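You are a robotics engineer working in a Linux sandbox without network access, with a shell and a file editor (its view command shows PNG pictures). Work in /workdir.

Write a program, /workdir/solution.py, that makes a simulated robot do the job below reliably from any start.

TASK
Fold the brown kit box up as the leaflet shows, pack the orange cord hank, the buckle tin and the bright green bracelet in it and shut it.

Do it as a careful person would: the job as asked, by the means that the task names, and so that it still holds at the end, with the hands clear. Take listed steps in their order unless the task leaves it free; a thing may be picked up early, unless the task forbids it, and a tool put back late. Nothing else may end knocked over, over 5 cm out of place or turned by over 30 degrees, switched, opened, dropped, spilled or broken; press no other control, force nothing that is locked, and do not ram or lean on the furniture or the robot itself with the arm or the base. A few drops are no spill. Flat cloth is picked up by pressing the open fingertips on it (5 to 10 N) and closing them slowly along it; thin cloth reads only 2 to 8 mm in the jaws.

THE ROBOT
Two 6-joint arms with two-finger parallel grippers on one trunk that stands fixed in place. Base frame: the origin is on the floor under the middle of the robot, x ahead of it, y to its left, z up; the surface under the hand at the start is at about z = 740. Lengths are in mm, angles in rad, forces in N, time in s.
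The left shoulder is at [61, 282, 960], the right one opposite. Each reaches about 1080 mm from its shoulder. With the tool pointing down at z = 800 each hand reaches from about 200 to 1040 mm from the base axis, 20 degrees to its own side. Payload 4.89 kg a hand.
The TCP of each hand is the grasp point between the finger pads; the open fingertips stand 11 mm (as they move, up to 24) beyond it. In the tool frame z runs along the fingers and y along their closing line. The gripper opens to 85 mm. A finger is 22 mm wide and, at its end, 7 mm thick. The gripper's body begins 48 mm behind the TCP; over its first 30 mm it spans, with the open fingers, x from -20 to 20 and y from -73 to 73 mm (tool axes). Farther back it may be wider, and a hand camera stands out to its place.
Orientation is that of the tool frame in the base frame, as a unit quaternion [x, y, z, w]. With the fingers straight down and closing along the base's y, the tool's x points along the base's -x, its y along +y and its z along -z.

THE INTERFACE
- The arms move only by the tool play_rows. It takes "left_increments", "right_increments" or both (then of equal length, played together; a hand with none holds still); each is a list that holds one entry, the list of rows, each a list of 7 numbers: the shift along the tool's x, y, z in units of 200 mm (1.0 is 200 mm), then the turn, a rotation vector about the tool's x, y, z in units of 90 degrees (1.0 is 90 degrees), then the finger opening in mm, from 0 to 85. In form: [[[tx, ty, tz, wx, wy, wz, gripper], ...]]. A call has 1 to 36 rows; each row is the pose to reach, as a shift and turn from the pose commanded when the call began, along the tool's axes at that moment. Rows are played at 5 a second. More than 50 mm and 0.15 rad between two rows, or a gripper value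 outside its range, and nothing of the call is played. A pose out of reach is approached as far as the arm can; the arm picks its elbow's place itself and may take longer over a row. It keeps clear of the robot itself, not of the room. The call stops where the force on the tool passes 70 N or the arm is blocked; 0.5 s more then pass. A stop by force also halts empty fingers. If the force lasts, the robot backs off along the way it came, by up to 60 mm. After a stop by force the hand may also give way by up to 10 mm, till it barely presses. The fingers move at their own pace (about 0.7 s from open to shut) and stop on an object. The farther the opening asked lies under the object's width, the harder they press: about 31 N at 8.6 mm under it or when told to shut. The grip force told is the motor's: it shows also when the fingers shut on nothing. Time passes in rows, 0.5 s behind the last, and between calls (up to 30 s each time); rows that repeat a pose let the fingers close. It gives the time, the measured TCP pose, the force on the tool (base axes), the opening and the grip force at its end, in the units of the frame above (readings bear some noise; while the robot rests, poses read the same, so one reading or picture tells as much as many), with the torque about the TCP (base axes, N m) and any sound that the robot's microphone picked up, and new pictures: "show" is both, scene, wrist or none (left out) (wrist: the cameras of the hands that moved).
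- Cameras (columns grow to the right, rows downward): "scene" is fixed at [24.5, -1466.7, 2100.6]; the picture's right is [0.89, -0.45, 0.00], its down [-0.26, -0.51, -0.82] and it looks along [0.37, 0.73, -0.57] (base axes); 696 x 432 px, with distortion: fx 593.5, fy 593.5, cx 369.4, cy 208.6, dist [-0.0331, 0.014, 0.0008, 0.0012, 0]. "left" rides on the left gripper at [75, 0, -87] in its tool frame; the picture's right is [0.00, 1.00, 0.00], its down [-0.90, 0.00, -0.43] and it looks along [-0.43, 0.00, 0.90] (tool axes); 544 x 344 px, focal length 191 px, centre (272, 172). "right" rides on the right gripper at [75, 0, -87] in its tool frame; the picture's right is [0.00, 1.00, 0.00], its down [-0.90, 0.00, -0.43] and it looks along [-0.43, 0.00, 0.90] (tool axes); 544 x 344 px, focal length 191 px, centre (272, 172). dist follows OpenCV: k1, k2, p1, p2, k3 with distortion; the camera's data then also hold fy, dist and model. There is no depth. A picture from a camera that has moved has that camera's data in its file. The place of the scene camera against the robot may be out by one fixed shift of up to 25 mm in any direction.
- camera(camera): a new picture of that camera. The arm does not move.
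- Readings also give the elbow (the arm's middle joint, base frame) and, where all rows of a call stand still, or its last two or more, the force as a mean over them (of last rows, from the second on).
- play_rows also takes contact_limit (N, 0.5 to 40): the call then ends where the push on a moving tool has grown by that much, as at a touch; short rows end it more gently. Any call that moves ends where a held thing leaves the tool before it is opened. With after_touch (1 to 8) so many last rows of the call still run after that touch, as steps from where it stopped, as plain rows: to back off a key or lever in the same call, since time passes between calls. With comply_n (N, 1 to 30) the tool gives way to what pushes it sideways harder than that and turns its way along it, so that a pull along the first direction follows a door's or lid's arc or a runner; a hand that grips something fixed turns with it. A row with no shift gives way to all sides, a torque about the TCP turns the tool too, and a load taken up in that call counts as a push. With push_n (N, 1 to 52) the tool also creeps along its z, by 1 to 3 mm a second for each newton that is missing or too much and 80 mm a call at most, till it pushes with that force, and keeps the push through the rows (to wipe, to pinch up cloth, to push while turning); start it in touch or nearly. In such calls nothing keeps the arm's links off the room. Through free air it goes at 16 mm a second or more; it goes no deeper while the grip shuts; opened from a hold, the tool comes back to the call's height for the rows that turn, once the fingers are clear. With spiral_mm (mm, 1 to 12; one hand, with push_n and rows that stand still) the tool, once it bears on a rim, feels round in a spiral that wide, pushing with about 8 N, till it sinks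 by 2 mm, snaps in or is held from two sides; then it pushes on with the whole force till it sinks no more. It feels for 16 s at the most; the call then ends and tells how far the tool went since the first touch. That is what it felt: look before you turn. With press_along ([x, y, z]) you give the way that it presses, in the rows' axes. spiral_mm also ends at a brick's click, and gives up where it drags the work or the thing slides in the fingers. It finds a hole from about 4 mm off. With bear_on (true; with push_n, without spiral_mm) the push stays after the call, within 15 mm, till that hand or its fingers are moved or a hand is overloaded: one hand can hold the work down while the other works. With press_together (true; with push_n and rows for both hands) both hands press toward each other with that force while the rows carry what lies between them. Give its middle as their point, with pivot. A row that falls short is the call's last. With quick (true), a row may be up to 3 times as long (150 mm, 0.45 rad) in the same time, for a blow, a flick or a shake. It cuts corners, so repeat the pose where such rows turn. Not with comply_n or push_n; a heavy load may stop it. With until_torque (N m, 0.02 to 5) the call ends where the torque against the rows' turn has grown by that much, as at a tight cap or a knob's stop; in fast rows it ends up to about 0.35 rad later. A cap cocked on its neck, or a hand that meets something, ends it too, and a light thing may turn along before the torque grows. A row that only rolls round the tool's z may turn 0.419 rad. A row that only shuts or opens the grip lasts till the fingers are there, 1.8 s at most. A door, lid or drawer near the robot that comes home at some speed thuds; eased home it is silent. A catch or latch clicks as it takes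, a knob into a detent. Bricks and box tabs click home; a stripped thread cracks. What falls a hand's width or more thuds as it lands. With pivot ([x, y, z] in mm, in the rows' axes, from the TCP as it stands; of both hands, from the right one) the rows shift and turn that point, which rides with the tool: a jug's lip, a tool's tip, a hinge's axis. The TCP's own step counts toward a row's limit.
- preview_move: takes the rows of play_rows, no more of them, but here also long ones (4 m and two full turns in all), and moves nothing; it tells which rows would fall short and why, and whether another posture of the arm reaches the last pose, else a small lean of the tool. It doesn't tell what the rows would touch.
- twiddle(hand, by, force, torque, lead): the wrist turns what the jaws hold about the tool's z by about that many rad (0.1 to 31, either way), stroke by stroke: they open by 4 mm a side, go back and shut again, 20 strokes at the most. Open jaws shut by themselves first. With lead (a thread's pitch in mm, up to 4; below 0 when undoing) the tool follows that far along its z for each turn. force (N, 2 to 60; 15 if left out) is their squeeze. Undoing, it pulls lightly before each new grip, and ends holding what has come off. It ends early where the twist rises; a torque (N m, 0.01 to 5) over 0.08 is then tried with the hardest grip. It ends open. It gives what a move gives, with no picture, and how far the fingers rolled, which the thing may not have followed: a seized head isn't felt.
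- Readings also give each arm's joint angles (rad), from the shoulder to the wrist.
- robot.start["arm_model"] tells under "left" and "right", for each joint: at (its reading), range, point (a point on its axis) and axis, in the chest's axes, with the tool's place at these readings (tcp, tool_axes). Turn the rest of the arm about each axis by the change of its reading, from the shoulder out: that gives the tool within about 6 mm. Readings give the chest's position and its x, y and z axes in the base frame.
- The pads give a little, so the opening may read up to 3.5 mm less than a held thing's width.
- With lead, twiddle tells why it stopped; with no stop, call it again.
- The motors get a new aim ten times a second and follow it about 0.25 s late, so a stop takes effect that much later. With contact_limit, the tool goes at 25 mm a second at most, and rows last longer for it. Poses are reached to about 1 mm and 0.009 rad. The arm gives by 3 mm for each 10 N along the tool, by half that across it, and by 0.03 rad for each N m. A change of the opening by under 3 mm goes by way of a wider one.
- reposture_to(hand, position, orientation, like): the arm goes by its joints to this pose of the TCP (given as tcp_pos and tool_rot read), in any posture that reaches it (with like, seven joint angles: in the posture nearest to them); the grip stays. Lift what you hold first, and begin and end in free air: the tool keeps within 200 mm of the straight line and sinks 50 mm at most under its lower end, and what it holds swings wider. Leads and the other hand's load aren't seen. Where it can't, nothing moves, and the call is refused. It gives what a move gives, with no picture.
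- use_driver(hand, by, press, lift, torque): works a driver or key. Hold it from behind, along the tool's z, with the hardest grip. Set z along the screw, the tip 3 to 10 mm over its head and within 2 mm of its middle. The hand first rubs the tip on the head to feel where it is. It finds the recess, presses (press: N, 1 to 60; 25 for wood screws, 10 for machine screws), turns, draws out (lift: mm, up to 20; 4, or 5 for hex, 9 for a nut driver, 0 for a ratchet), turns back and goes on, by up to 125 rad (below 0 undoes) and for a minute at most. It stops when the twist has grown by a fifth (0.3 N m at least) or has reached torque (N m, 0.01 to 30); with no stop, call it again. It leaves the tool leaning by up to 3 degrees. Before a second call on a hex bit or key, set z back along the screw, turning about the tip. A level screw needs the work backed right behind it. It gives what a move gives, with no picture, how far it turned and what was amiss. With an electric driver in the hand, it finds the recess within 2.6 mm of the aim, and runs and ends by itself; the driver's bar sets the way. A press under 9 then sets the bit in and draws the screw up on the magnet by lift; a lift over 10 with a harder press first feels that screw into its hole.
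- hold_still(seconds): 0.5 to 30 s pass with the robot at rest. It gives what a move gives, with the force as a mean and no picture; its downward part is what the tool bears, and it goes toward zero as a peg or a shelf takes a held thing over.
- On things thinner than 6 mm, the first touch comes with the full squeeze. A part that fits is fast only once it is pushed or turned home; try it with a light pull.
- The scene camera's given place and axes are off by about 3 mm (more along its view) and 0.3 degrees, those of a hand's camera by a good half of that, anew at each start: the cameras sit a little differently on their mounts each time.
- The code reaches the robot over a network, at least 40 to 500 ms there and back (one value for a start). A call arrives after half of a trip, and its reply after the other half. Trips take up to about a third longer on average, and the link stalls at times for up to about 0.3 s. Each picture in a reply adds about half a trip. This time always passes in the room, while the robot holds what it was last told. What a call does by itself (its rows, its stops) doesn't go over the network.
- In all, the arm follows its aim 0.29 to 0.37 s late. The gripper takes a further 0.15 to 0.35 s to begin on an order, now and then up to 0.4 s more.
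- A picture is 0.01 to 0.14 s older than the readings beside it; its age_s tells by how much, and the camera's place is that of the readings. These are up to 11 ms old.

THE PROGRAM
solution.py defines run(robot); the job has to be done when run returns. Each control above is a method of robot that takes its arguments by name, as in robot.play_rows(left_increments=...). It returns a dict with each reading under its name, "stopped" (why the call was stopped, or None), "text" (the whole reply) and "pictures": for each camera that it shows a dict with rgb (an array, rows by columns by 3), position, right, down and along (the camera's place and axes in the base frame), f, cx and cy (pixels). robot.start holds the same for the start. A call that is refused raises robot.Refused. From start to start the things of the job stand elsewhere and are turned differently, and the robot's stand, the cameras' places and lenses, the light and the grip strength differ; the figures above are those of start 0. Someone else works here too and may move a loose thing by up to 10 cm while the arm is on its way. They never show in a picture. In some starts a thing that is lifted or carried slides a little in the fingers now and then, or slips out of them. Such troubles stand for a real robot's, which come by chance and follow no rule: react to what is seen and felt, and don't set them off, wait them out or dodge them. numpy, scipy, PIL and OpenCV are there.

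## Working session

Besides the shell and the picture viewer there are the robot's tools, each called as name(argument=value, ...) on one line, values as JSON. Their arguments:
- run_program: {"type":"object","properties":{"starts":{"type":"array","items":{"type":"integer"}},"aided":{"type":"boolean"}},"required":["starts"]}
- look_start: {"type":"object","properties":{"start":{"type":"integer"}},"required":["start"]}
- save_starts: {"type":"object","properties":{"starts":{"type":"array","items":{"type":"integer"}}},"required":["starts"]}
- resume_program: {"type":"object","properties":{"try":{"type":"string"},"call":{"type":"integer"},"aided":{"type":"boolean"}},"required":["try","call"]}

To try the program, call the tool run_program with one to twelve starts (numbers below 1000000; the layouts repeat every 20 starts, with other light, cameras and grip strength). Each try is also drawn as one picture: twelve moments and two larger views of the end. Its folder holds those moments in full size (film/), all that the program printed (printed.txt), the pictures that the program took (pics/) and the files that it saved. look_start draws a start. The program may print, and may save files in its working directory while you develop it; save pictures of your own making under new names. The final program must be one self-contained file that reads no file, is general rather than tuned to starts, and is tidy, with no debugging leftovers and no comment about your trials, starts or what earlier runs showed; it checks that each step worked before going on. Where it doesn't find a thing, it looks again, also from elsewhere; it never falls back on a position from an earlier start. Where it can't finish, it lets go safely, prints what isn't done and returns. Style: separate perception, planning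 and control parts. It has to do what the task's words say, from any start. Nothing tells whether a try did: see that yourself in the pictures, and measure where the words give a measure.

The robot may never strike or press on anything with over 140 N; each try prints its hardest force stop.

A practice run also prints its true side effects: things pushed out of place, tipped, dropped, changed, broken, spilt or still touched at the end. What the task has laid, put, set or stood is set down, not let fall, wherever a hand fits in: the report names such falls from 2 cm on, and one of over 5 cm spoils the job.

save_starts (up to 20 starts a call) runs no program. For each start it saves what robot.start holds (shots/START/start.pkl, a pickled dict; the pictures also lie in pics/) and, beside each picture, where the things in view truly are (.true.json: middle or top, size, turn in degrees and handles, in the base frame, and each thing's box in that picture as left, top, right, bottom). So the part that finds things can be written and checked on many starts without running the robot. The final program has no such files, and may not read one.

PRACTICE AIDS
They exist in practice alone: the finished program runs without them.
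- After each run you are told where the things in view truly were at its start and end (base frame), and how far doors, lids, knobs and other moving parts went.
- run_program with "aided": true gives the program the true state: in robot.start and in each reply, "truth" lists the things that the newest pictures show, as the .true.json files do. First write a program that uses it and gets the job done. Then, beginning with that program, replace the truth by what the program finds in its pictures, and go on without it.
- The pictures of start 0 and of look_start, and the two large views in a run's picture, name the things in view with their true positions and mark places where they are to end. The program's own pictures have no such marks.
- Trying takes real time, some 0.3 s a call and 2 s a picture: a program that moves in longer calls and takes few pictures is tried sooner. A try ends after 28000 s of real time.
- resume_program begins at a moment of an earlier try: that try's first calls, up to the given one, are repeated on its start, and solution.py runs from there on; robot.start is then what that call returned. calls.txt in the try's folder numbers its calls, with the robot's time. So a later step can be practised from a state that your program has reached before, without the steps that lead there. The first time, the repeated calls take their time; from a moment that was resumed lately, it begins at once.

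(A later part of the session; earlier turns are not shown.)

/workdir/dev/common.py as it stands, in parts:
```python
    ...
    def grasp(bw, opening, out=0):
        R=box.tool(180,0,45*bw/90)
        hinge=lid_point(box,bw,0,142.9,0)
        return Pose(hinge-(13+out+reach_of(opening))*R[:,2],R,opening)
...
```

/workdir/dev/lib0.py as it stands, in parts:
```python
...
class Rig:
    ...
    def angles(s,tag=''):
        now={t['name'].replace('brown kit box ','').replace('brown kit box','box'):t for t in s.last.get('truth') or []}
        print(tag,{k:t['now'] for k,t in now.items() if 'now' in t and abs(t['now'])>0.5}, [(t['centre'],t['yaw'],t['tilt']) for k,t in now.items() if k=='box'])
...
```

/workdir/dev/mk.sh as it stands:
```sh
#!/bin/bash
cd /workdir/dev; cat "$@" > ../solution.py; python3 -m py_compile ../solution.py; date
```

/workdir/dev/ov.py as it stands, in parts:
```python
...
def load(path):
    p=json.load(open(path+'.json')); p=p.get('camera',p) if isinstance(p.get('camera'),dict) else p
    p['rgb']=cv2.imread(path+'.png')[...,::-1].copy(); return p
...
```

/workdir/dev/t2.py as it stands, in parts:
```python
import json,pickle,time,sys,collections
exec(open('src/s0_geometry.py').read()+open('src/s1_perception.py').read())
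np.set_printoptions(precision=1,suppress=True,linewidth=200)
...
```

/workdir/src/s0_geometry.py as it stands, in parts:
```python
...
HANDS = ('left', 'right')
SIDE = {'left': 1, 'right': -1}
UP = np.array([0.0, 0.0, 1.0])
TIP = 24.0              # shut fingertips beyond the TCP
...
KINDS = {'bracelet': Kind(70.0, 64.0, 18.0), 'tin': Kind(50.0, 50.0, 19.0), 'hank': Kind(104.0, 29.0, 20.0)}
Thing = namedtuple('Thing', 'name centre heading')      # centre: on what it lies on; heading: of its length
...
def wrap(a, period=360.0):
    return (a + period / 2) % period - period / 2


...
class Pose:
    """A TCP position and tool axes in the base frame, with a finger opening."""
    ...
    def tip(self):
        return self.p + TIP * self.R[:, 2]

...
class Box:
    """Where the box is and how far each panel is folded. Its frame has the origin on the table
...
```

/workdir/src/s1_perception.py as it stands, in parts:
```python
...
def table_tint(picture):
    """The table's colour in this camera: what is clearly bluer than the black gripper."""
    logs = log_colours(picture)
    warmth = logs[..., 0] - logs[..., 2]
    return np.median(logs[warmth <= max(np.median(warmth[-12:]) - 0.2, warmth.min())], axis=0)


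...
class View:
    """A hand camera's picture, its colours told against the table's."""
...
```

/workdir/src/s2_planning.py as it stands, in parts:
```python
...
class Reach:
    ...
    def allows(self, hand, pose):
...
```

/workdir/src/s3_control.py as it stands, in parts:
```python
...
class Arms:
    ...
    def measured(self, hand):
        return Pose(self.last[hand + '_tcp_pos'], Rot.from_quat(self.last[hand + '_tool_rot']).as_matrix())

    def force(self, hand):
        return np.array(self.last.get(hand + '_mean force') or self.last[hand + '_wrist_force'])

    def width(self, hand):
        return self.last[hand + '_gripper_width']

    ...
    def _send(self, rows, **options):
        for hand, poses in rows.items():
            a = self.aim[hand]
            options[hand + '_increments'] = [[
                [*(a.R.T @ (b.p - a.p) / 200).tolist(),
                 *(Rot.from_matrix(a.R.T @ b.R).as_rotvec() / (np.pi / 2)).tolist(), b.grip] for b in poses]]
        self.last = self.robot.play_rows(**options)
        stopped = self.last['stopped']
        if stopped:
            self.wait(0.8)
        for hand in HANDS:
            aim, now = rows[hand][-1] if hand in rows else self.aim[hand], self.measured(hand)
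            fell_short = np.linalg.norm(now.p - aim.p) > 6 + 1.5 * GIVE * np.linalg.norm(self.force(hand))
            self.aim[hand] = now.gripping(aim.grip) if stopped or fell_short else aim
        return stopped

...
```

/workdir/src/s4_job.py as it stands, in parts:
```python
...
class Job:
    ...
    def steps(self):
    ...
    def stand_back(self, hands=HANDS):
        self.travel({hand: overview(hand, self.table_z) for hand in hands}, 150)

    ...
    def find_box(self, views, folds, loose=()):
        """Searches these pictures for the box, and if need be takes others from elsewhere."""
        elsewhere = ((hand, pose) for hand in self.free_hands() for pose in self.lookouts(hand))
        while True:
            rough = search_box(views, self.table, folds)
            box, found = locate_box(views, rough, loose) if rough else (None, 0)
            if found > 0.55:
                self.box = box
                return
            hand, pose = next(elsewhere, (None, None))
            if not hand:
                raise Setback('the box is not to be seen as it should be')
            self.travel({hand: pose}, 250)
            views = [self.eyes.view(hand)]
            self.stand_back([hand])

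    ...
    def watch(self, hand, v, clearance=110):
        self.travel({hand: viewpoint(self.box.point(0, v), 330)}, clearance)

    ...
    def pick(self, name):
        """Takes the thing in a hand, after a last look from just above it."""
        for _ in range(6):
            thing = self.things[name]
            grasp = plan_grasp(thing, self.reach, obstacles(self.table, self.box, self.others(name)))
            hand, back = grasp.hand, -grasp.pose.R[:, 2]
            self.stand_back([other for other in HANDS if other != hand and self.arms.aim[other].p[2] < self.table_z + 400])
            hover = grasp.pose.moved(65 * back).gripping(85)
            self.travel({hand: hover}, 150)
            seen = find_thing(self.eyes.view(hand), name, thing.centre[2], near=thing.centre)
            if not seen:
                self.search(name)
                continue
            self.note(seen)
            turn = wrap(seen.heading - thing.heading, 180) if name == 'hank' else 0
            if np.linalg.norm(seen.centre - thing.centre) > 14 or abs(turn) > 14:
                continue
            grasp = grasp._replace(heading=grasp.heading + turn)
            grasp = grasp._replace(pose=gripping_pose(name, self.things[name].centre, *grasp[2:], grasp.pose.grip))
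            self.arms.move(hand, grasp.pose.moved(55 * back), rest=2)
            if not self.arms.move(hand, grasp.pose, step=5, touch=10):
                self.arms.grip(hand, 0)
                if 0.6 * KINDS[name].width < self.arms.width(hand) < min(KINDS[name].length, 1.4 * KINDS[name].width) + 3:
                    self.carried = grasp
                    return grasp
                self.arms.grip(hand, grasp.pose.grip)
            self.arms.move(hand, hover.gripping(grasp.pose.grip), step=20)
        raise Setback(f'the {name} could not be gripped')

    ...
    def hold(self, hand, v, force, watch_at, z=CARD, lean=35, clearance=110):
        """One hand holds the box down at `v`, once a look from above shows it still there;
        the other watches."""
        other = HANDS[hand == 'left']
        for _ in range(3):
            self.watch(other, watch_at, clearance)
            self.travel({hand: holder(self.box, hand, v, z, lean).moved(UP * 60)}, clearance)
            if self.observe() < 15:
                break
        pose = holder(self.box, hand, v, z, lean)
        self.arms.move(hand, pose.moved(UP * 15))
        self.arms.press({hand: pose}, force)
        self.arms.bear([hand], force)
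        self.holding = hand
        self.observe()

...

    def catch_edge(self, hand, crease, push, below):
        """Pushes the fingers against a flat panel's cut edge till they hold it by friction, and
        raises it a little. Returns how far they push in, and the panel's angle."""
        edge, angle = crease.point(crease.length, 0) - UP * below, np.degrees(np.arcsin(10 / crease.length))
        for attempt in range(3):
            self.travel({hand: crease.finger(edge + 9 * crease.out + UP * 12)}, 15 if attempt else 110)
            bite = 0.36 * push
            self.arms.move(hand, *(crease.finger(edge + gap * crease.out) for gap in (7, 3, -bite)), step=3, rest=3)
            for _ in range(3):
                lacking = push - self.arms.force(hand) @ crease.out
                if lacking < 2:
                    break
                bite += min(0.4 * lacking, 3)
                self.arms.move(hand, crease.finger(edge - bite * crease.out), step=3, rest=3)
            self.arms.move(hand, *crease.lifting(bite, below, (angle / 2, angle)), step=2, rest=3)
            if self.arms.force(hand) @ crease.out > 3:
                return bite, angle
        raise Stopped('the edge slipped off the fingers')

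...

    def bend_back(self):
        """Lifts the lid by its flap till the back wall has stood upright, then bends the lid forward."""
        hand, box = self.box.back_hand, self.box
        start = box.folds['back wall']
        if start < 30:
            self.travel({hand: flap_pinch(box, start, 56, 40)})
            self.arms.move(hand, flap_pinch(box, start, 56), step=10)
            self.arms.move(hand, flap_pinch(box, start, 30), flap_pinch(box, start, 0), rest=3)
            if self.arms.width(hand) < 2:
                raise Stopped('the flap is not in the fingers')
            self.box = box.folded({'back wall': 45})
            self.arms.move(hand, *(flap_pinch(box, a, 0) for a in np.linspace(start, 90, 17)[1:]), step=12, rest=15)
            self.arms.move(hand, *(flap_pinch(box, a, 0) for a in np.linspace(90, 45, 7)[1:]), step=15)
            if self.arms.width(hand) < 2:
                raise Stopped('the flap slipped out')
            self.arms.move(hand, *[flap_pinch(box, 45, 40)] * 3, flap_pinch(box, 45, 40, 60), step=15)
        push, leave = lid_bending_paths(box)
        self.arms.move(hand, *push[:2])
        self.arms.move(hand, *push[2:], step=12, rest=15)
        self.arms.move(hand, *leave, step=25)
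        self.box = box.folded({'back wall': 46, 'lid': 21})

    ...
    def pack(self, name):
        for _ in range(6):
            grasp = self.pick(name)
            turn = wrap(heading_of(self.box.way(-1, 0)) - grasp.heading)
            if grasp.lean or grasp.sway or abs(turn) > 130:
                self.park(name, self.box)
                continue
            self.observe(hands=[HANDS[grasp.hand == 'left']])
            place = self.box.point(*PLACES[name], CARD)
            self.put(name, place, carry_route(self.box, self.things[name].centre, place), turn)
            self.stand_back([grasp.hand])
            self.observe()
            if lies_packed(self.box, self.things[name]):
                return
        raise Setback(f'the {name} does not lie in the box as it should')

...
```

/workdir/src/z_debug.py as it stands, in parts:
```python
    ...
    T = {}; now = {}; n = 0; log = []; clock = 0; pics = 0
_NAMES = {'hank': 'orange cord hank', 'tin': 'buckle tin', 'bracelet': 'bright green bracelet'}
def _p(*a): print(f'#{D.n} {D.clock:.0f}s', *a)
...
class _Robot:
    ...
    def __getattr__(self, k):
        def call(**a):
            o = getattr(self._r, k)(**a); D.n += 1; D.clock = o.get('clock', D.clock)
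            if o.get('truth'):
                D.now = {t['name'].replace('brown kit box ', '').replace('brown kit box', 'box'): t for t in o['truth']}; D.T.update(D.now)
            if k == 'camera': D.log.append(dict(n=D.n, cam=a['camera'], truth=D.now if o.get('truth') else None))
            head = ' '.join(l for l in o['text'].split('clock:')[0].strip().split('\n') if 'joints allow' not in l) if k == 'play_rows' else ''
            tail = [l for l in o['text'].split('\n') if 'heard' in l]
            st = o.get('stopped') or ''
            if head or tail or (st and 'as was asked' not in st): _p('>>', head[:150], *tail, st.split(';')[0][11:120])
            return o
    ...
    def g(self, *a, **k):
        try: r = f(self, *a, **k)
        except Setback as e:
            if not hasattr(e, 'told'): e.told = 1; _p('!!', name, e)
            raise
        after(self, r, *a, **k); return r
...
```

```bash
cd /workdir; cat > dev/dry.py <<'E'
import json,pickle,time,sys,glob,traceback,inspect,collections
exec(''.join(open(f).read() for f in sorted(glob.glob('/workdir/src/s?_*.py'))))
np.set_printoptions(precision=0,suppress=True,linewidth=200)
NAMES={'hank':'orange cord hank','tin':'buckle tin','bracelet':'bright green bracelet'}
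class Fake:
    class Refused(Exception): pass
    def __init__(s,d): s.start=d; s.p={h:Pose(d[h+'_tcp_pos'],Rot.from_quat(d[h+'_tool_rot']).as_matrix(),85) for h in HANDS}; s.bad=collections.Counter(); s.rows=0; s.ex={}
    def rep(s):
        o={'stopped':None}; fn=[f.function for f in inspect.stack(0)]
        for h,p in s.p.items():
            o[h+'_tcp_pos']=p.p; o[h+'_tool_rot']=Rot.from_matrix(p.R).as_quat(); w=p.grip; F=np.zeros(3)
            if 'catch_edge' in fn: F=15*p.R[:,0]
            if 'bend_back' in fn: w=max(w,3)
            if ('pick' in fn or 'put' in fn) and w==0: w=KINDS[CUR[0]].width
            o[h+'_gripper_width']=w; o[h+'_wrist_force']=F
        return o
    def hold_still(s,seconds): return s.rep()
    def play_rows(s,**k):
        for h in HANDS:
            if h+'_increments' not in k: continue
            a=prev=s.p[h]; rows=k[h+'_increments'][0]; assert len(rows)<=36
            for i,r in enumerate(rows):
                b=Pose(a.p+a.R@np.array(r[:3])*200,a.R@Rot.from_rotvec(np.array(r[3:6])*np.pi/2).as_matrix(),r[6]); assert 0<=r[6]<=85,r
                assert np.linalg.norm(b.p-prev.p)<50 and np.linalg.norm(Rot.from_matrix(b.R.T@prev.R).as_rotvec())<.15
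                if JOB.reach and (i%4==0 or i==len(rows)-1) and not JOB.reach.allows(h,b):
                    key=(h[0],'/'.join([f.function for f in inspect.stack(0) if f.function not in('play_rows','_send','play','move','travel','<lambda>','persist','<module>')][:2])); s.bad[key]+=1; s.ex[key]=b.tip
                prev=b
            s.p[h]=b
        s.rows+=len(rows)+3
        return s.rep()
CUR=['tin']
for st in map(int,sys.argv[1:]):
    d=pickle.load(open(f'shots/{st}/start.pkl','rb')); T={}
    for c in ('scene','left','right'):
        for t in json.load(open(f'shots/{st}/pics/000_{c}.true.json'))['things']: T[t['name']]=t
    views=[View(d['pictures'][h],h,table_tint(d['pictures'][h]),np.zeros(6)) for h in HANDS]
    TH={n:Thing(n,np.array([*T[k]['centre'][:2],740.]),T[k]['yaw']) for n,k in NAMES.items()}
    B0=Box([*T['brown kit box']['centre'][:2],740],T['brown kit box']['yaw']+90)
    search_box=lambda *a:B0; locate_box=lambda v,b,l=():(b,1); fit_edges=lambda v,b,**k:(b,1); fold_by_outline=lambda *a:93
    find_thing=lambda v,n,z,near=None:TH[n]
    rb=Fake(d); JOB=type('x',(),{'reach':None}); JOB=Job(rb); JOB.eyes.view=lambda h:views[HANDS.index(h)]; log=[]
    def pick(n,f=JOB.pick): CUR[0]=n; g=f(n); log.append(f'{n[0]}{np.round(g[2:])}'); return g
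    def put(n,place,route,turn=0.,f=JOB.put): TH[n]=Thing(n,place,TH[n].heading+turn); f(n,place,route,turn); log.append(f'>{place[:2]}')
    JOB.pick=pick; JOB.put=put; t0=time.time()
    try:
        for w,step in JOB.steps(): step()
    except Exception: print(traceback.format_exc()[-600:])
    print(st,JOB.box.origin[:2],JOB.box.flip,'clutter',len(JOB.table.clutter),''.join(log),'%ds'%(rb.rows/5),{k:(n,rb.ex[k]) for k,n in rb.bad.items()},'cpu%d'%(time.time()-t0),flush=True)
E
(python3 dev/dry.py 0 1 2 3 4 5 6 7 8 9 > tmp/d1.txt 2>&1 &) ; python3 dev/dry.py 10 11 12 13 14 15 16 17 18 19 > tmp/d2.txt 2>&1; sleep 8; cat tmp/d1.txt tmp/d2.txt | sed 's/array//g; s/\. / /g; s/\.\]/]/g; s/  */ /g' | cut -c1-700
```

```text
6, in <module>
 for w,step in JOB.steps(): step()
 ~~~~^^
 File "<string>", line 993, in <lambda>
 File "<string>", line 1429, in pack
 File "/workdir/dev/dry.py", line 42, in pick
 def pick(n,f=JOB.pick): CUR[0]=n; g=f(n); log.append(f'{n[0]}{np.round(g[2:])}'); return g
 ~^^^
 File "<string>", line 1108, in pick
 File "<string>", line 1008, in stand_back
 File "<string>", line 1005, in travel
 File "<string>", line 964, in travel
 File "<string>", line 899, in play
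ValueError: max() iterable argument is empty

0 [678 0] 1 clutter 842 383s {('l', 'catch_edge/fold'): (18, ([804., 205., 747])), ('l', 'fold/fold_each'): (32, ([798., 220., 824])), ('l', 'watch/stands'): (2, ([798., 220., 850]))} cpu2
 File "/workdir/dev/dry.py", line 46, in <module>
 for w,step in JOB.steps(): step()
 ~~~~^^
 File "<string>", line 1189, in make_room
 File "/workdir/dev/dry.py", line 42, in pick
 def pick(n,f=JOB.pick): CUR[0]=n; g=f(n); log.append(f'{n[0]}{np.round(g[2:])}'); return g
 ~^^^
 File "<string>", line 1108, in pick
 File "<string>", line 1008, in stand_back
 File "<string>", line 1005, in travel
 File "<string>", line 964, in travel
 File "<string>", line 899, in play
ValueError: max() iterable argument is empty

1 [751 109] -1 clutter 1161 2s {} cpu0
 File "/workdir/dev/dry.py", line 46, in <module>
 for w,step in JOB.steps(): step()
 ~~~~^^
 File "<string>", line 1189, in make_room
 File "/workdir/dev/dry.py", line 42, in pick
 def pick(n,f=JOB.pick): CUR[0]=n; g=f(n); log.append(f'{n[0]}{np.round(g[2:])}'); return g
 ~^^^
 File "<string>", line 1108, in pick
 File "<string>", line 1008, in stand_back
 File "<string>", line 1005, in travel
 File "<string>", line 964, in travel
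 File "<string>", line 899, in play
ValueError: max() iterable argument is empty

2 [811 -11] 1 clutter 962 2s {} cpu0
 File "/workdir/dev/dry.py", line 46, in <module>
 for w,step in JOB.steps(): step()
 ~~~~^^
 File "<string>", line 1189, in make_room
 File "/workdir/dev/dry.py", line 42, in pick
 def pick(n,f=JOB.pick): CUR[0]=n; g=f(n); log.append(f'{n[0]}{np.round(g[2:])}'); return g
 ~^^^
 File "<string>", line 1108, in pick
 File "<string>", line 1008, in stand_back
 File "<string>", line 1005, in travel
 File "<string>", line 964, in travel
 File "<string>", line 899, in play
ValueError: max() iterable argument is empty

3 [774 43] -1 clutter 831 2s {} cpu0
 File "/workdir/dev/dry.py", line 46, in <module>
 for w,step in JOB.steps(): step()
 ~~~~^^
 File "<string>", line 1189, in make_room
 File "/workdir/dev/dry.py", line 42, in pick
 def pick(n,f=JOB.pick): CUR[0]=n; g=f(n); log.append(f'{n[0]}{np.round(g[2:])}'); return g
 ~^^^
 File "<string>", line 1108, in pick
 File "<string>", line 1008, in stand_back
 File "<string>", line 1005, in travel
 File "<string>", line 964, in travel
 File "<string>", line 899, in play
ValueError: max() iterable argument is empty

4 [810 -25] 1 clutter 679 2s {} cpu0
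 File "/workdir/dev/dry.py", line 46, in <module>
 for w,step in JOB.steps(): step()
 ~~~~^^
 File "<string>", line 1189, in make_room
 File "/workdir/dev/dry.py", line 42, in pick
 def pick(n,f=JOB.pick): CUR[0]=n; g=f(n); log.append(f'{n[0]}{np.round(g[2:])}'); return g
 ~^^^
 File "<string>", line 1108, in pick
 File "<string>", line 1008, in stand_back
 File "<string>", line 1005, in travel
 File "<string>", line 964, in travel
 File "<string>", line 899, in play
ValueError: max() iterable argument is empty

5 [752 67] 1 clutter 690 2s {} cpu0
 File "/workdir/dev/dry.py", line 46, in <module>
 for w,step in JOB.steps(): step()
 ~~~~^^
 File "<string>", line 1189, in make_room
 File "/workdir/dev/dry.py", line 42, in pick
 def pick(n,f=JOB.pick): CUR[0]=n; g=f(n); log.append(f'{n[0]}{np.round(g[2:])}'); return g
 ~^^^
 File "<string>", line 1108, in pick
 File "<string>", line 1008, in stand_back
 File "<string>", line 1005, in travel
 File "<string>", line 964, in travel
 File "<string>", line 899, in play
ValueError: max() iterable argument is empty

6 [831 86] -1 clutter 585 2s {} cpu0
 File "/workdir/dev/dry.py", line 46, in <module>
 for w,step in JOB.steps(): step()
 ~~~~^^
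 File "<string>", line 1189, in make_room
 File "/workdir/dev/dry.py", line 42, in pick
 def pick(n,f=JOB.pick): CUR[0]=n; g=f(n); log.append(f'{n[0]}{np.round(g[2:])}'); return g
 ~^^^
 File "<string>", line 1108, in pick
 File "<string>", line 1008, in stand_back
 File "<string>", line 1005, in travel
 File "<string>", line 964, in travel
 File "<string>", line 899, in play
ValueError: max() iterable argument is empty

7 [776 257] -1 clutter 439 2s {} cpu0
 File "/workdir/dev/dry.py", line 46, in <module>
 for w,step in JOB.steps(): step()
 ~~~~^^
 File "<string>", line 1189, in make_room
 File "/workdir/dev/dry.py", line 42, in pick
 def pick(n,f=JOB.pick): CUR[0]=n; g=f(n); log.append(f'{n[0]}{np.round(g[2:])}'); return g
 ~^^^
 File "<string>", line 1108, in pick
 File "<string>", line 1008, in stand_back
 File "<string>", line 1005, in travel
 File "<string>", line 964, in travel
 File "<string>", line 899, in play
ValueError: max() iterable argument is empty

8 [780 58] 1 clutter 673 2s {} cpu0
 File "/workdir/dev/dry.py", line 46, in <module>
 for w,step in JOB.steps(): step()
 ~~~~^^
 File "<string>", line 1189, in make_room
 File "/workdir/dev/dry.py", line 42, in pick
 def pick(n,f=JOB.pick): CUR[0]=n; g=f(n); log.append(f'{n[0]}{np.round(g[2:])}'); return g
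 ~^^^
 File "<string>", line 1108, in pick
 File "<string>", line 1008, in stand_back
 File "<string>", line 1005, in travel
 File "<string>", line 964, in travel
 File "<string>", line 899, in play
ValueError: max() iterable argument is empty

9 [739 11] 1 clutter 887 2s {} cpu0
 File "/workdir/dev/dry.py", line 46, in <module>
 for w,step in JOB.steps(): step()
 ~~~~^^
 File "<string>", line 1189, in make_room
 File "/workdir/dev/dry.py", line 42, in pick
 def pick(n,f=JOB.pick): CUR[0]=n; g=f(n); log.append(f'{n[0]}{np.round(g[2:])}'); return g
 ~^^^
 File "<string>", line 1108, in pick
 File "<string>", line 1008, in stand_back
 File "<string>", line 1005, in travel
 File "<string>", line 964, in travel
 File "<string>", line 899, in play
ValueError: max() iterable argument is empty

10 [734 59] 1 clutter 1019 2s {} cpu0
 File "/workdir/dev/dry.py", line 46, in <module>
 for w,step in JOB.steps(): step()
 ~~~~^^
 File "<string>", line 1189, in make_room
 File "/workdir/dev/dry.py", line 42, in pick
 def pick(n,f=JOB.pick): CUR[0]=n; g=f(n); log.append(f'{n[0]}{np.round(g[2:])}'); return g
 ~^^^
 File "<string>", line 1108, in pick
 File "<string>", line 1008, in stand_back
 File "<string>", line 1005, in travel
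 File "<string>", line 964, in travel
 File "<string>", line 899, in play
ValueError: max() iterable argument is empty

11 [818 98] -1 clutter 741 1s {} cpu0
 File "/workdir/dev/dry.py", line 46, in <module>
 for w,step in JOB.steps(): step()
 ~~~~^^
 File "<string>", line 1189, in make_room
 File "/workdir/dev/dry.py", line 42, in pick
 def pick(n,f=JOB.pick): CUR[0]=n; g=f(n); log.append(f'{n[0]}{np.round(g[2:])}'); return g
 ~^^^
 File "<string>", line 1108, in pick
 File "<string>", line 1008, in stand_back
 File "<string>", line 1005, in travel
 File "<string>", line 964, in travel
 File "<string>", line 899, in play
ValueError: max() iterable argument is empty

12 [739 -50] 1 clutter 484 2s {} cpu0
 File "/workdir/dev/dry.py", line 46, in <module>
 for w,step in JOB.steps(): step()
 ~~~~^^
 File "<string>", line 1189, in make_room
 File "/workdir/dev/dry.py", line 42, in pick
 def pick(n,f=JOB.pick): CUR[0]=n; g=f(n); log.append(f'{n[0]}{np.round(g[2:])}'); return g
 ~^^^
 File "<string>", line 1108, in pick
 File "<string>", line 1008, in stand_back
 File "<string>", line 1005, in travel
 File "<string>", line 964, in travel
 File "<string>", line 899, in play
ValueError: max() iterable argument is empty

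13 [809 34] 1 clutter 539 2s {} cpu0
 File "/workdir/dev/dry.py", line 46, in <module>
 for w,step in JOB.steps(): step()
 ~~~~^^
 File "<string>", line 1189, in make_room
 File "/workdir/dev/dry.py", line 42, in pick
 def pick(n,f=JOB.pick): CUR[0]=n; g=f(n); log.append(f'{n[0]}{np.round(g[2:])}'); return g
 ~^^^
 File "<string>", line 1108, in pick
 File "<string>", line 1008, in stand_back
 File "<string>", line 1005, in travel
 File "<string>", line 964, in travel
 File "<string>", line 899, in play
ValueError: max() iterable argument is empty

14 [766 -78] 1 clutter 397 2s {} cpu0
 File "/workdir/dev/dry.py", line 46, in <module>
 for w,step in JOB.steps(): step()
 ~~~~^^
 File "<string>", line 1189, in make_room
 File "/workdir/dev/dry.py", line 42, in pick
 def pick(n,f=JOB.pick): CUR[0]=n; g=f(n); log.append(f'{n[0]}{np.round(g[2:])}'); return g
 ~^^^
 File "<string>", line 1108, in pick
 File "<string>", line 1008, in stand_back
 File "<string>", line 1005, in travel
 File "<string>", line 964, in travel
 File "<string>", line 899, in play
ValueError: max() iterable argument is empty

15 [772 -33] -1 clutter 751 2s {} cpu0
 File "/workdir/dev/dry.py", line 46, in <module>
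 for w,step in JOB.steps(): step()
 ~~~~^^
 File "<string>", line 1189, in make_room
 File "/workdir/dev/dry.py", line 42, in pick
 def pick(n,f=JOB.pick): CUR[0]=n; g=f(n); log.append(f'{n[0]}{np.round(g[2:])}'); return g
 ~^^^
 File "<string>", line 1108, in pick
 File "<string>", line 1008, in stand_back
 File "<string>", line 1005, in travel
 File "<string>", line 964, in travel
 File "<string>", line 899, in play
ValueError: max() iterable argument is empty

16 [809 2] 1 clutter 614 2s {} cpu0
6, in <module>
 for w,step in JOB.steps(): step()
 ~~~~^^
 File "<string>", line 993, in <lambda>
 File "<string>", line 1429, in pack
 File "/workdir/dev/dry.py", line 42, in pick
 def pick(n,f=JOB.pick): CUR[0]=n; g=f(n); log.append(f'{n[0]}{np.round(g[2:])}'); return g
 ~^^^
 File "<string>", line 1108, in pick
 File "<string>", line 1008, in stand_back
 File "<string>", line 1005, in travel
 File "<string>", line 964, in travel
 File "<string>", line 899, in play
ValueError: max() iterable argument is empty

17 [698 0] 1 clutter 1277 383s {('l', 'catch_edge/fold'): (18, ([824., 205., 747])), ('l', 'fold/fold_each'): (32, ([818., 220., 824])), ('l', 'watch/stands'): (2, ([818., 220., 850]))} cpu2
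 File "/workdir/dev/dry.py", line 46, in <module>
 for w,step in JOB.steps(): step()
 ~~~~^^
 File "<string>", line 1189, in make_room
 File "/workdir/dev/dry.py", line 42, in pick
 def pick(n,f=JOB.pick): CUR[0]=n; g=f(n); log.append(f'{n[0]}{np.round(g[2:])}'); return g
 ~^^^
 File "<string>", line 1108, in pick
 File "<string>", line 1008, in stand_back
 File "<string>", line 1005, in travel
 File "<string>", line 964, in travel
 File "<string>", line 899, in play
ValueError: max() iterable argument is empty

18 [819 33] 1 clutter 846 2s {} cpu0
 File "/workdir/dev/dry.py", line 46, in <module>
 for w,step in JOB.steps(): step()
 ~~~~^^
 File "<string>", line 1189, in make_room
 File "/workdir/dev/dry.py", line 42, in pick
 def pick(n,f=JOB.pick): CUR[0]=n; g=f(n); log.append(f'{n[0]}{np.round(g[2:])}'); return g
 ~^^^
 File "<string>", line 1108, in pick
 File "<string>", line 1008, in stand_back
 File "<string>", line 1005, in travel
 File "<string>", line 964, in travel
 File "<string>", line 899, in play
ValueError: max() iterable argument is empty

19 [801 32] 1 clutter 293 2s {} cpu0
```

```bash
cd /workdir; python3 - <<'E'
s=open('src/s4_job.py').read()
s=s.replace("""            self.stand_back([other for other in HANDS if other != hand and self.arms.aim[other].p[2] < self.table_z + 400])
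""","""            if self.arms.aim[OTHER[hand]].p[2] < self.table_z + 400:
                self.stand_back([OTHER[hand]])
""")
s=s.replace("other = HANDS[hand == 'left']\n        for _ in range(3):\n            self.watch(other,","for _ in range(3):\n            self.watch(OTHER[hand],")
s=s.replace("hands=[HANDS[grasp.hand == 'left']]","hands=[OTHER[grasp.hand]]")
open('src/s4_job.py','w').write(s)
s=open('src/s0_geometry.py').read()
if 'OTHER' not in s: s=s.replace("UP = np.array","OTHER = {'left': 'right', 'right': 'left'}\nUP = np.array",1)
open('src/s0_geometry.py','w').write(s)
s=open('dev/dry.py').read()
s=s.replace("exec(''.join(open(f).read() for f in sorted(glob.glob('/workdir/src/s?_*.py'))))","exec(''.join(open(f).read() for f in sorted(glob.glob('/workdir/src/s?_*.py'))))\nWHY=[0]\nexec(open('/workdir/src/s2_planning.py').read().replace('                return abs(wrap(np.degrees(angles[-1])))','                WHY[0]=(int(wrap(np.degrees(angles[-1]))),int(self.table.left_end-points[4,1]))\\n                return abs(wrap(np.degrees(angles[-1])))').replace('        worst = np.inf','        worst = np.inf; WHY[0]=0'))")
s=s.replace("s.ex[key]=b.tip","s.ex[key]=(*b.tip.astype(int).tolist(),WHY[0])").replace("print(traceback.format_exc()[-600:])","print(traceback.format_exc()[-160:])")
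open('dev/dry.py','w').write(s)
E
grep -n "OTHER" src/*.py | head; wc -l src/*.py
cat > dev/dryall.sh <<'E'
cd /workdir; python3 dev/dry.py 0 1 2 3 4 5 6 7 8 9 > tmp/d1.txt 2>&1 & python3 dev/dry.py 10 11 12 13 14 15 16 17 18 19 > tmp/d2.txt 2>&1; wait; cat tmp/d1.txt tmp/d2.txt | sed "s/array//g; s/\. / /g; s/\.\]/]/g; s/  */ /g; s/'//g" | cut -c1-420
E
timeout 500 bash dev/dryall.sh | head -40
```

```text
src/s0_geometry.py:25:OTHER = {'left': 'right', 'right': 'left'}
src/s4_job.py:138:            if self.arms.aim[OTHER[hand]].p[2] < self.table_z + 400:
src/s4_job.py:139:                self.stand_back([OTHER[hand]])
src/s4_job.py:279:            self.watch(OTHER[hand], watch_at, clearance)
src/s4_job.py:464:            self.observe(hands=[OTHER[grasp.hand]])
  193 src/s0_geometry.py
  320 src/s1_perception.py
  326 src/s2_planning.py
  132 src/s3_control.py
  555 src/s4_job.py
   61 src/z_debug.py
 1587 total
0 [678 0] 1 clutter 842 b[180 0 0]>[708 -4]t[180 0 0]>[636 -8]h[129 -10 0]>[880 420]h[129 0 0]>[678 49] 563s {(l, catch_edge/fold): (18, (803, 205, 747, (-173, 243))), (l, fold/fold_each): (32, (797, 220, 824, (-174, 230))), (l, watch/stands): (2, (797, 220, 850, (-174, 230))), (r, pick/pick): (1, (941, -225, 890, 0))} cpu3
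1 [678 0] -1 clutter 1161 b[180 0 0]>[ 820 -380]t[180 0 0]>[ 660 -400]b[180 0 0]>[708 4]t[180 0 0]>[636 8]h[249 0 0]>[678 -49] 591s {(r, catch_edge/fold): (18, (803, -205, 747, (-173, 930))), (r, fold/fold_each): (32, (797, -220, 824, (-174, 943))), (r, watch/stands): (2, (797, -220, 850, (-174, 943))), (r, carry/put): (2, (877, 7, 799, 0))} cpu3
2 [678 0] 1 clutter 962 t[180 0 0]>[ 760 -280]b[180 0 0]>[708 -4]t[180 0 0]>[636 -8]h[155 -10 8]>[880 420]h[155 0 0]>[678 49] 585s {(l, catch_edge/fold): (18, (803, 205, 747, (-173, 242))), (l, fold/fold_each): (32, (797, 220, 824, (-174, 228))), (l, watch/stands): (2, (797, 220, 850, (-174, 228)))} cpu3
3 [704 0] -1 clutter 831 t[180 0 0]>[ 720 -400]b[180 10 0]>[ 940 -240]b[180 0 0]>[734 4]t[180 0 0]>[662 8]h[-116 0 0]>[704 -49] 587s {(r, catch_edge/fold): (18, (829, -204, 747, (-174, 921))), (r, fold/fold_each): (32, (823, -219, 824, (-175, 935))), (r, watch/stands): (2, (823, -219, 850, (-175, 935))), (r, fold_ear/fold_ears): (1, (830, -83, 815, 0)), (l, fold_ear/fold_ears): (1, (830, 83, 815, 0)), (r, pick/pick):
4 [678 0] 1 clutter 679 h[133 0 0]>[900 380]b[180 0 0]>[708 -4]t[ 75 -10 0]>[ 940 -240]t[180 0 0]>[636 -8]h[133 0 0]>[678 49] 589s {(l, catch_edge/fold): (18, (803, 205, 747, (-173, 197))), (l, fold/fold_each): (32, (797, 220, 824, (-174, 184))), (l, watch/stands): (2, (797, 220, 850, (-174, 184))), (r, pick/pick): (2, (939, -240, 890, 0))} cpu3
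5 [678 0] 1 clutter 690 b[180 0 0]>[ 920 -180]t[180 0 0]>[ 780 -240]b[180 0 0]>[708 -4]t[180 0 0]>[636 -8]h[164 0 0]>[678 49] 585s {(l, catch_edge/fold): (18, (803, 204, 747, (-173, 298))), (l, fold/fold_each): (32, (797, 219, 824, (-174, 284))), (l, watch/stands): (2, (797, 219, 850, (-174, 284)))} cpu5
6 [678 -1] -1 clutter 585 t[180 0 0]>[ 760 -360]h[164 10 0]>[940 340]b[180 0 0]>[708 3]t[180 0 0]>[636 7]h[164 0 0]>[678 -50] 591s {(r, catch_edge/fold): (18, (803, -206, 747, (-173, 876))), (r, fold/fold_each): (32, (797, -221, 824, (-174, 890))), (r, watch/stands): (2, (797, -221, 850, (-174, 890))), (r, carry/put): (2, (877, 7, 799, 0))} cpu3
7 [698 0] -1 clutter 439 t[180 0 0]>[ 780 -360]b[ 30 -10 0]>[ 940 -240]b[180 0 0]>[728 4]t[180 0 0]>[656 8]h[ 93 -10 0]>[940 480]h[93 0 0]>[698 -49] 612s {(r, catch_edge/fold): (18, (823, -205, 747, (-174, 979))), (r, fold/fold_each): (32, (817, -220, 824, (-175, 993))), (r, watch/stands): (2, (817, -220, 850, (-175, 993))), (r, pick/pick): (1, (939, -240, 889, 0)), (r, carry/put): (4, (897, 7, 799, 0))} cpu3
8 [678 0] 1 clutter 673 t[180 0 0]>[ 860 -240]b[180 0 0]>[708 -4]t[180 0 0]>[636 -8]h[254 0 0]>[678 49] 567s {(l, catch_edge/fold): (18, (803, 205, 747, (-173, 246))), (l, fold/fold_each): (32, (797, 220, 824, (-174, 232))), (l, watch/stands): (2, (797, 220, 850, (-174, 232)))} cpu2
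9 [678 0] 1 clutter 887 t[180 0 0]>[ 760 -240]b[180 0 0]>[708 -4]t[180 0 0]>[636 -8]h[-96 0 0]>[678 49] 566s {(l, catch_edge/fold): (18, (803, 205, 747, (-173, 292))), (l, fold/fold_each): (32, (797, 220, 824, (-174, 278))), (l, watch/stands): (2, (797, 220, 850, (-174, 278)))} cpu3
10 [678 0] 1 clutter 1019 t[180 0 0]>[ 880 -220]b[180 0 0]>[708 -4]t[180 0 0]>[636 -8]h[224 0 0]>[678 49] 568s {(l, catch_edge/fold): (18, (803, 205, 747, (-173, 291))), (l, fold/fold_each): (32, (797, 220, 824, (-174, 278))), (l, watch/stands): (2, (797, 220, 850, (-174, 278)))} cpu3
11 [696 0] -1 clutter 741 t[180 0 0]>[ 780 -360]b[180 0 0]>[726 4]t[180 0 0]>[654 8]h[265 0 0]>[696 -49] 567s {(r, catch_edge/fold): (18, (821, -205, 747, (-173, 971))), (r, fold/fold_each): (32, (815, -220, 824, (-175, 985))), (r, watch/stands): (2, (815, -220, 850, (-175, 985))), (r, carry/put): (3, (895, 8, 799, 0))} cpu2
12 [678 -1] 1 clutter 484 h[-112 0 0]>[900 360]b[180 0 0]>[708 -5]t[180 0 0]>[636 -9]h[-112 0 0]>[678 48] 569s {(l, catch_edge/fold): (18, (803, 204, 747, (-173, 192))), (l, fold/fold_each): (32, (797, 219, 824, (-174, 179))), (l, watch/stands): (2, (797, 219, 850, (-174, 179)))} cpu3
13 [706 0] 1 clutter 539 b[180 0 0]>[ 800 -240]b[180 0 0]>[736 -4]t[180 0 0]>[664 -8]h[200 0 0]>[706 49] 565s {(l, catch_edge/fold): (18, (831, 205, 747, (-174, 238))), (l, fold/fold_each): (32, (825, 220, 824, (-175, 224))), (l, watch/stands): (2, (825, 220, 850, (-175, 224))), (l, fold_ear/fold_ears): (1, (832, 83, 815, 0)), (r, fold_ear/fold_ears): (1, (832, -83, 815, 0)), (l, carry/put): (1, (906, 68, 774, 0))} c
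14 [678 0] 1 clutter 397 b[180 0 0]>[ 920 -300]h[223 0 0]>[920 360]b[180 0 0]>[708 -4]t[180 0 0]>[636 -8]h[223 0 0]>[678 49] 591s {(l, catch_edge/fold): (18, (803, 205, 747, (-173, 193))), (l, fold/fold_each): (32, (797, 220, 824, (-174, 180))), (l, watch/stands): (2, (797, 220, 850, (-174, 180)))} cpu3
15 [678 -3] -1 clutter 751 b[180 0 0]>[ 760 -420]t[180 0 0]>[ 660 -460]b[180 0 0]>[708 1]t[180 0 0]>[636 5]h[ 37 -10 0]>[820 360]h[217 0 0]>[678 -52] 617s {(r, catch_edge/fold): (18, (803, -208, 747, (-174, 876))), (r, fold/fold_each): (32, (797, -223, 824, (-175, 889))), (r, watch/stands): (2, (797, -223, 850, (-175, 889))), (r, carry/put): (1, (877, 4, 771, 0))} cpu3
16 [678 0] 1 clutter 614 t[180 0 0]>[ 760 -280]b[180 0 0]>[708 -4]t[180 0 0]>[636 -8]h[155 0 0]>[678 49] 564s {(l, catch_edge/fold): (18, (803, 205, 747, (-173, 290))), (l, fold/fold_each): (32, (797, 220, 824, (-174, 276))), (l, watch/stands): (2, (797, 220, 850, (-174, 276)))} cpu4
17 [698 0] 1 clutter 1277 b[ 45 -40 0]>[ 940 -340]b[180 0 0]>[728 -4]t[180 0 0]>[656 -8]h[207 20 0]>[900 480]h[207 0 0]>[698 49] 591s {(l, catch_edge/fold): (18, (823, 205, 747, (-174, 290))), (l, fold/fold_each): (32, (817, 220, 824, (-175, 276))), (l, watch/stands): (2, (817, 220, 850, (-175, 276))), (l, carry/put): (1, (897, 48, 788, 0))} cpu5
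18 [678 0] 1 clutter 846 t[180 0 0]>[ 760 -320]b[ 30 -20 0]>[ 920 -180]b[180 0 0]>[708 -4]t[180 0 0]>[636 -8]h[347 -10 0]>[960 440]h[167 0 0]>[678 49] 615s {(l, catch_edge/fold): (18, (803, 205, 747, (-173, 289))), (l, fold/fold_each): (32, (797, 220, 824, (-174, 276))), (l, watch/stands): (2, (797, 220, 850, (-174, 276))), (l, pick/pick): (2, (959, 440, 887, 0))} cpu4
19 [690 0] 1 clutter 293 b[ 75 -10 0]>[ 940 -280]b[180 0 0]>[720 -4]t[180 0 0]>[648 -8]h[171 0 0]>[690 49] 570s {(r, pick/pick): (1, (952, -147, 831, 0)), (l, catch_edge/fold): (18, (815, 205, 747, (-173, 292))), (l, fold/fold_each): (32, (809, 220, 824, (-175, 278))), (l, watch/stands): (2, (809, 220, 849, (-175, 278)))} cpu2
```

```bash
cd /workdir && cat mk.sh && wc -l src/*.py && cat src/s0_geometry.py
```

```text
#!/bin/bash
cd /workdir/src; if [ "$1" = final ]; then cat s?_*.py > ../solution.py; else cat s?_*.py z_debug.py "$@" > ../solution.py; fi; python3 -m py_compile ../solution.py; wc -l ../solution.py; date
  193 src/s0_geometry.py
  320 src/s1_perception.py
  326 src/s2_planning.py
  132 src/s3_control.py
  555 src/s4_job.py
   61 src/z_debug.py
 1587 total
"""Folds the kit box, packs the hank, the tin and the bracelet in it and shuts it.

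The parts, in order: geometry, perception, planning, control, and the job's steps.
Lengths are in mm, angles in degrees, forces in N.
"""
import itertools
import re
from collections import namedtuple

import cv2
import numpy as np
from scipy.spatial.transform import Rotation as Rot


class Setback(Exception):
    """A step that did not work and could not be put right."""


# ======================================================================================
# Geometry: the hands, the box and the things
# ======================================================================================

HANDS = ('left', 'right')
SIDE = {'left': 1, 'right': -1}
OTHER = {'left': 'right', 'right': 'left'}
UP = np.array([0.0, 0.0, 1.0])
TIP = 24.0              # shut fingertips beyond the TCP
HALF_X = 11.0           # half the width of a finger
HALF_Y = 7.0            # half the thickness of the shut fingertips
CAMERA = np.array([75.0, 0.0, -87.0])
CARD = 3.0              # thickness of the card
RIM = 50.0              # height of the rolled front wall
NEAR, FAR = -1, 1
FRONT, BACK = -1, 1

Kind = namedtuple('Kind', 'length width height')
KINDS = {'bracelet': Kind(70.0, 64.0, 18.0), 'tin': Kind(50.0, 50.0, 19.0), 'hank': Kind(104.0, 29.0, 20.0)}
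Thing = namedtuple('Thing', 'name centre heading')      # centre: on what it lies on; heading: of its length
Panel = namedtuple('Panel', 'parent hinge out outline')


def cosd(a):
    return np.cos(np.radians(a))


def sind(a):
    return np.sin(np.radians(a))


def wrap(a, period=360.0):
    return (a + period / 2) % period - period / 2


def towards(heading):
    return np.array([cosd(heading), sind(heading), 0.0])


def heading_of(way):
    return np.degrees(np.arctan2(way[1], way[0]))


def rotation(axis, angle):
    """The matrix that turns about a unit axis."""
    x, y, z = axis
    cross = np.array([[0, -z, y], [z, 0, -x], [-y, x, 0]])
    return np.eye(3) + sind(angle) * cross + (1 - cosd(angle)) * cross @ cross


def tool_axes(heading, lean=0.0, sway=0.0):
    """A tool pointing down with its camera toward `heading`; its top leans toward the
    camera by `lean` and to the camera's left by `sway`."""
    ahead, left = towards(heading), towards(heading + 90)
    upright = np.column_stack([ahead, -left, -UP])
    return Rot.from_rotvec(np.radians(lean * left - sway * ahead)).as_matrix() @ upright


def tip_reach(opening):
    """How far the fingertips stand beyond the TCP: they draw back on their links as they open."""
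    link, shut = 57.15, -5.4
    sine = sind(shut) + opening / 2 / link
    return TIP - link * (cosd(shut) - np.sqrt(1 - sine * sine))


class Pose:
    """A TCP position and tool axes in the base frame, with a finger opening."""

    def __init__(self, p, R, grip=0.0):
        self.p, self.R, self.grip = np.array(p, float), R, float(grip)

    @staticmethod
    def at_tip(tip, R, grip=0.0):
        """The pose that has the middle between the fingertips at `tip`."""
        return Pose(tip - tip_reach(grip) * R[:, 2], R, grip)

    @property
    def tip(self):
        return self.p + TIP * self.R[:, 2]

    def moved(self, shift):
        return Pose(self.p + shift, self.R, self.grip)

    def gripping(self, grip):
        return Pose(self.p, self.R, grip)


def side_name(su):
    return 'near side' if su == NEAR else 'far side'


def wing_name(su):
    return 'near wing' if su == NEAR else 'far wing'


def ear_name(su, sv):
    return ('near' if su == NEAR else 'far') + (' front ear' if sv == FRONT else ' back ear')


def blank_panels():
    """The flat blank in the box's frame, parents first: each panel's crease (a point on it and
    the heading in which the panel leaves it) and its outline."""
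    def whole(*half):
        return [*half, *[(-u, v) for u, v in reversed(half)]]

    panels = {
        'base': Panel(None, (0, 0), 0, whole((86.5, -76.5), (86.5, 76.5))),
        'front wall': Panel('base', (0, -76.5), 270, whole((87.5, -76.5), (87.5, -123.5))),
        'wall top': Panel('front wall', (0, -123.5), 270, whole((87.5, -123.5), (87.5, -130.3))),
        'inner wall': Panel('wall top', (0, -130.3), 270, whole(
            (83.5, -130.3), (81, -175), (63, -175), (63, -178), (32, -178), (32, -175))),
        'back wall': Panel('base', (0, 76.5), 90, whole((86, 76.5), (86, 123.7))),
        'lid': Panel('back wall', (0, 123.7), 90, whole((82, 123.7), (82, 266.6))),
        'flap': Panel('lid', (0, 266.6), 90, whole((77.5, 266.6), (66, 306))),
    }
    for su in (NEAR, FAR):
        def sided(*outline):
            return [(su * u, v) for u, v in outline]

        out = 90 - 90 * su
        panels[side_name(su)] = Panel('base', (su * 86.5, 0), out, sided(
            (86.5, -73.3), (133.5, -73.3), (133.5, 73.3), (86.5, 73.3)))
        panels[ear_name(su, FRONT)] = Panel(side_name(su), (su * 110, -73.3), 270, sided(
            (89.5, -73.3), (131.5, -73.3), (131.5, -113), (121, -132.5), (89.5, -132.5)))
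        panels[ear_name(su, BACK)] = Panel(side_name(su), (su * 110, 73.3), 90, sided(
            (89.5, 73.3), (131.5, 73.3), (131.5, 109), (121, 127.5), (89.5, 127.5)))
        panels[wing_name(su)] = Panel('lid', (su * 82, 200), out, sided(
            (82, 131), (93.7, 133.3), (105, 145), (113.7, 158), (120.7, 172), (121, 246), (82, 261)))
    return panels


PANELS = blank_panels()


class Box:
    """Where the box is and how far each panel is folded. Its frame has the origin on the table
    under the middle of the base, u away from the robot, v from the front wall to the lid, z up."""

    def __init__(self, origin, heading, folds=None):
        self.origin, self.heading = np.array(origin, float), wrap(heading)
        self.folds = {name: 0.0 for name in PANELS} | (folds or {})
        self.flip = 1 if self.heading > 0 else -1
        self.axes = np.column_stack([towards(heading - 90 * self.flip), towards(heading), UP])
        self.front_hand, self.back_hand = HANDS[::-self.flip]

    def folded(self, folds):
        return Box(self.origin, self.heading, self.folds | folds)

    def point(self, u, v, z=0.0):
        return self.origin + self.axes @ [u, v, z]

    def way(self, u, v, z=0.0):
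        return self.axes @ [u, v, z]

    def local(self, p):
        return (np.asarray(p) - self.origin) @ self.axes

    def tool(self, heading, lean=0.0, sway=0.0):
        return tool_axes(heading_of(self.axes @ towards(heading)), lean, sway * self.flip)

    def frames(self):
        """For each panel, the turn and shift that take its flat middle plane to the base frame."""
        frames = {}
        for name, panel in PANELS.items():
            R, shift = frames[panel.parent] if panel.parent else (self.axes, self.point(0, 0, CARD / 2))
            turn, hinge = rotation(towards(panel.out - 90), self.folds[name]), np.array([*panel.hinge, 0.0])
            frames[name] = R @ turn, shift + R @ (hinge - turn @ hinge)
        return frames

    def faces(self):
        """The outlines of both faces of every panel."""
        return [np.array(PANELS[name].outline) @ R[:, :2].T + shift + z * R[:, 2]
                for name, (R, shift) in self.frames().items() for z in (-CARD / 2, CARD / 2)]
```

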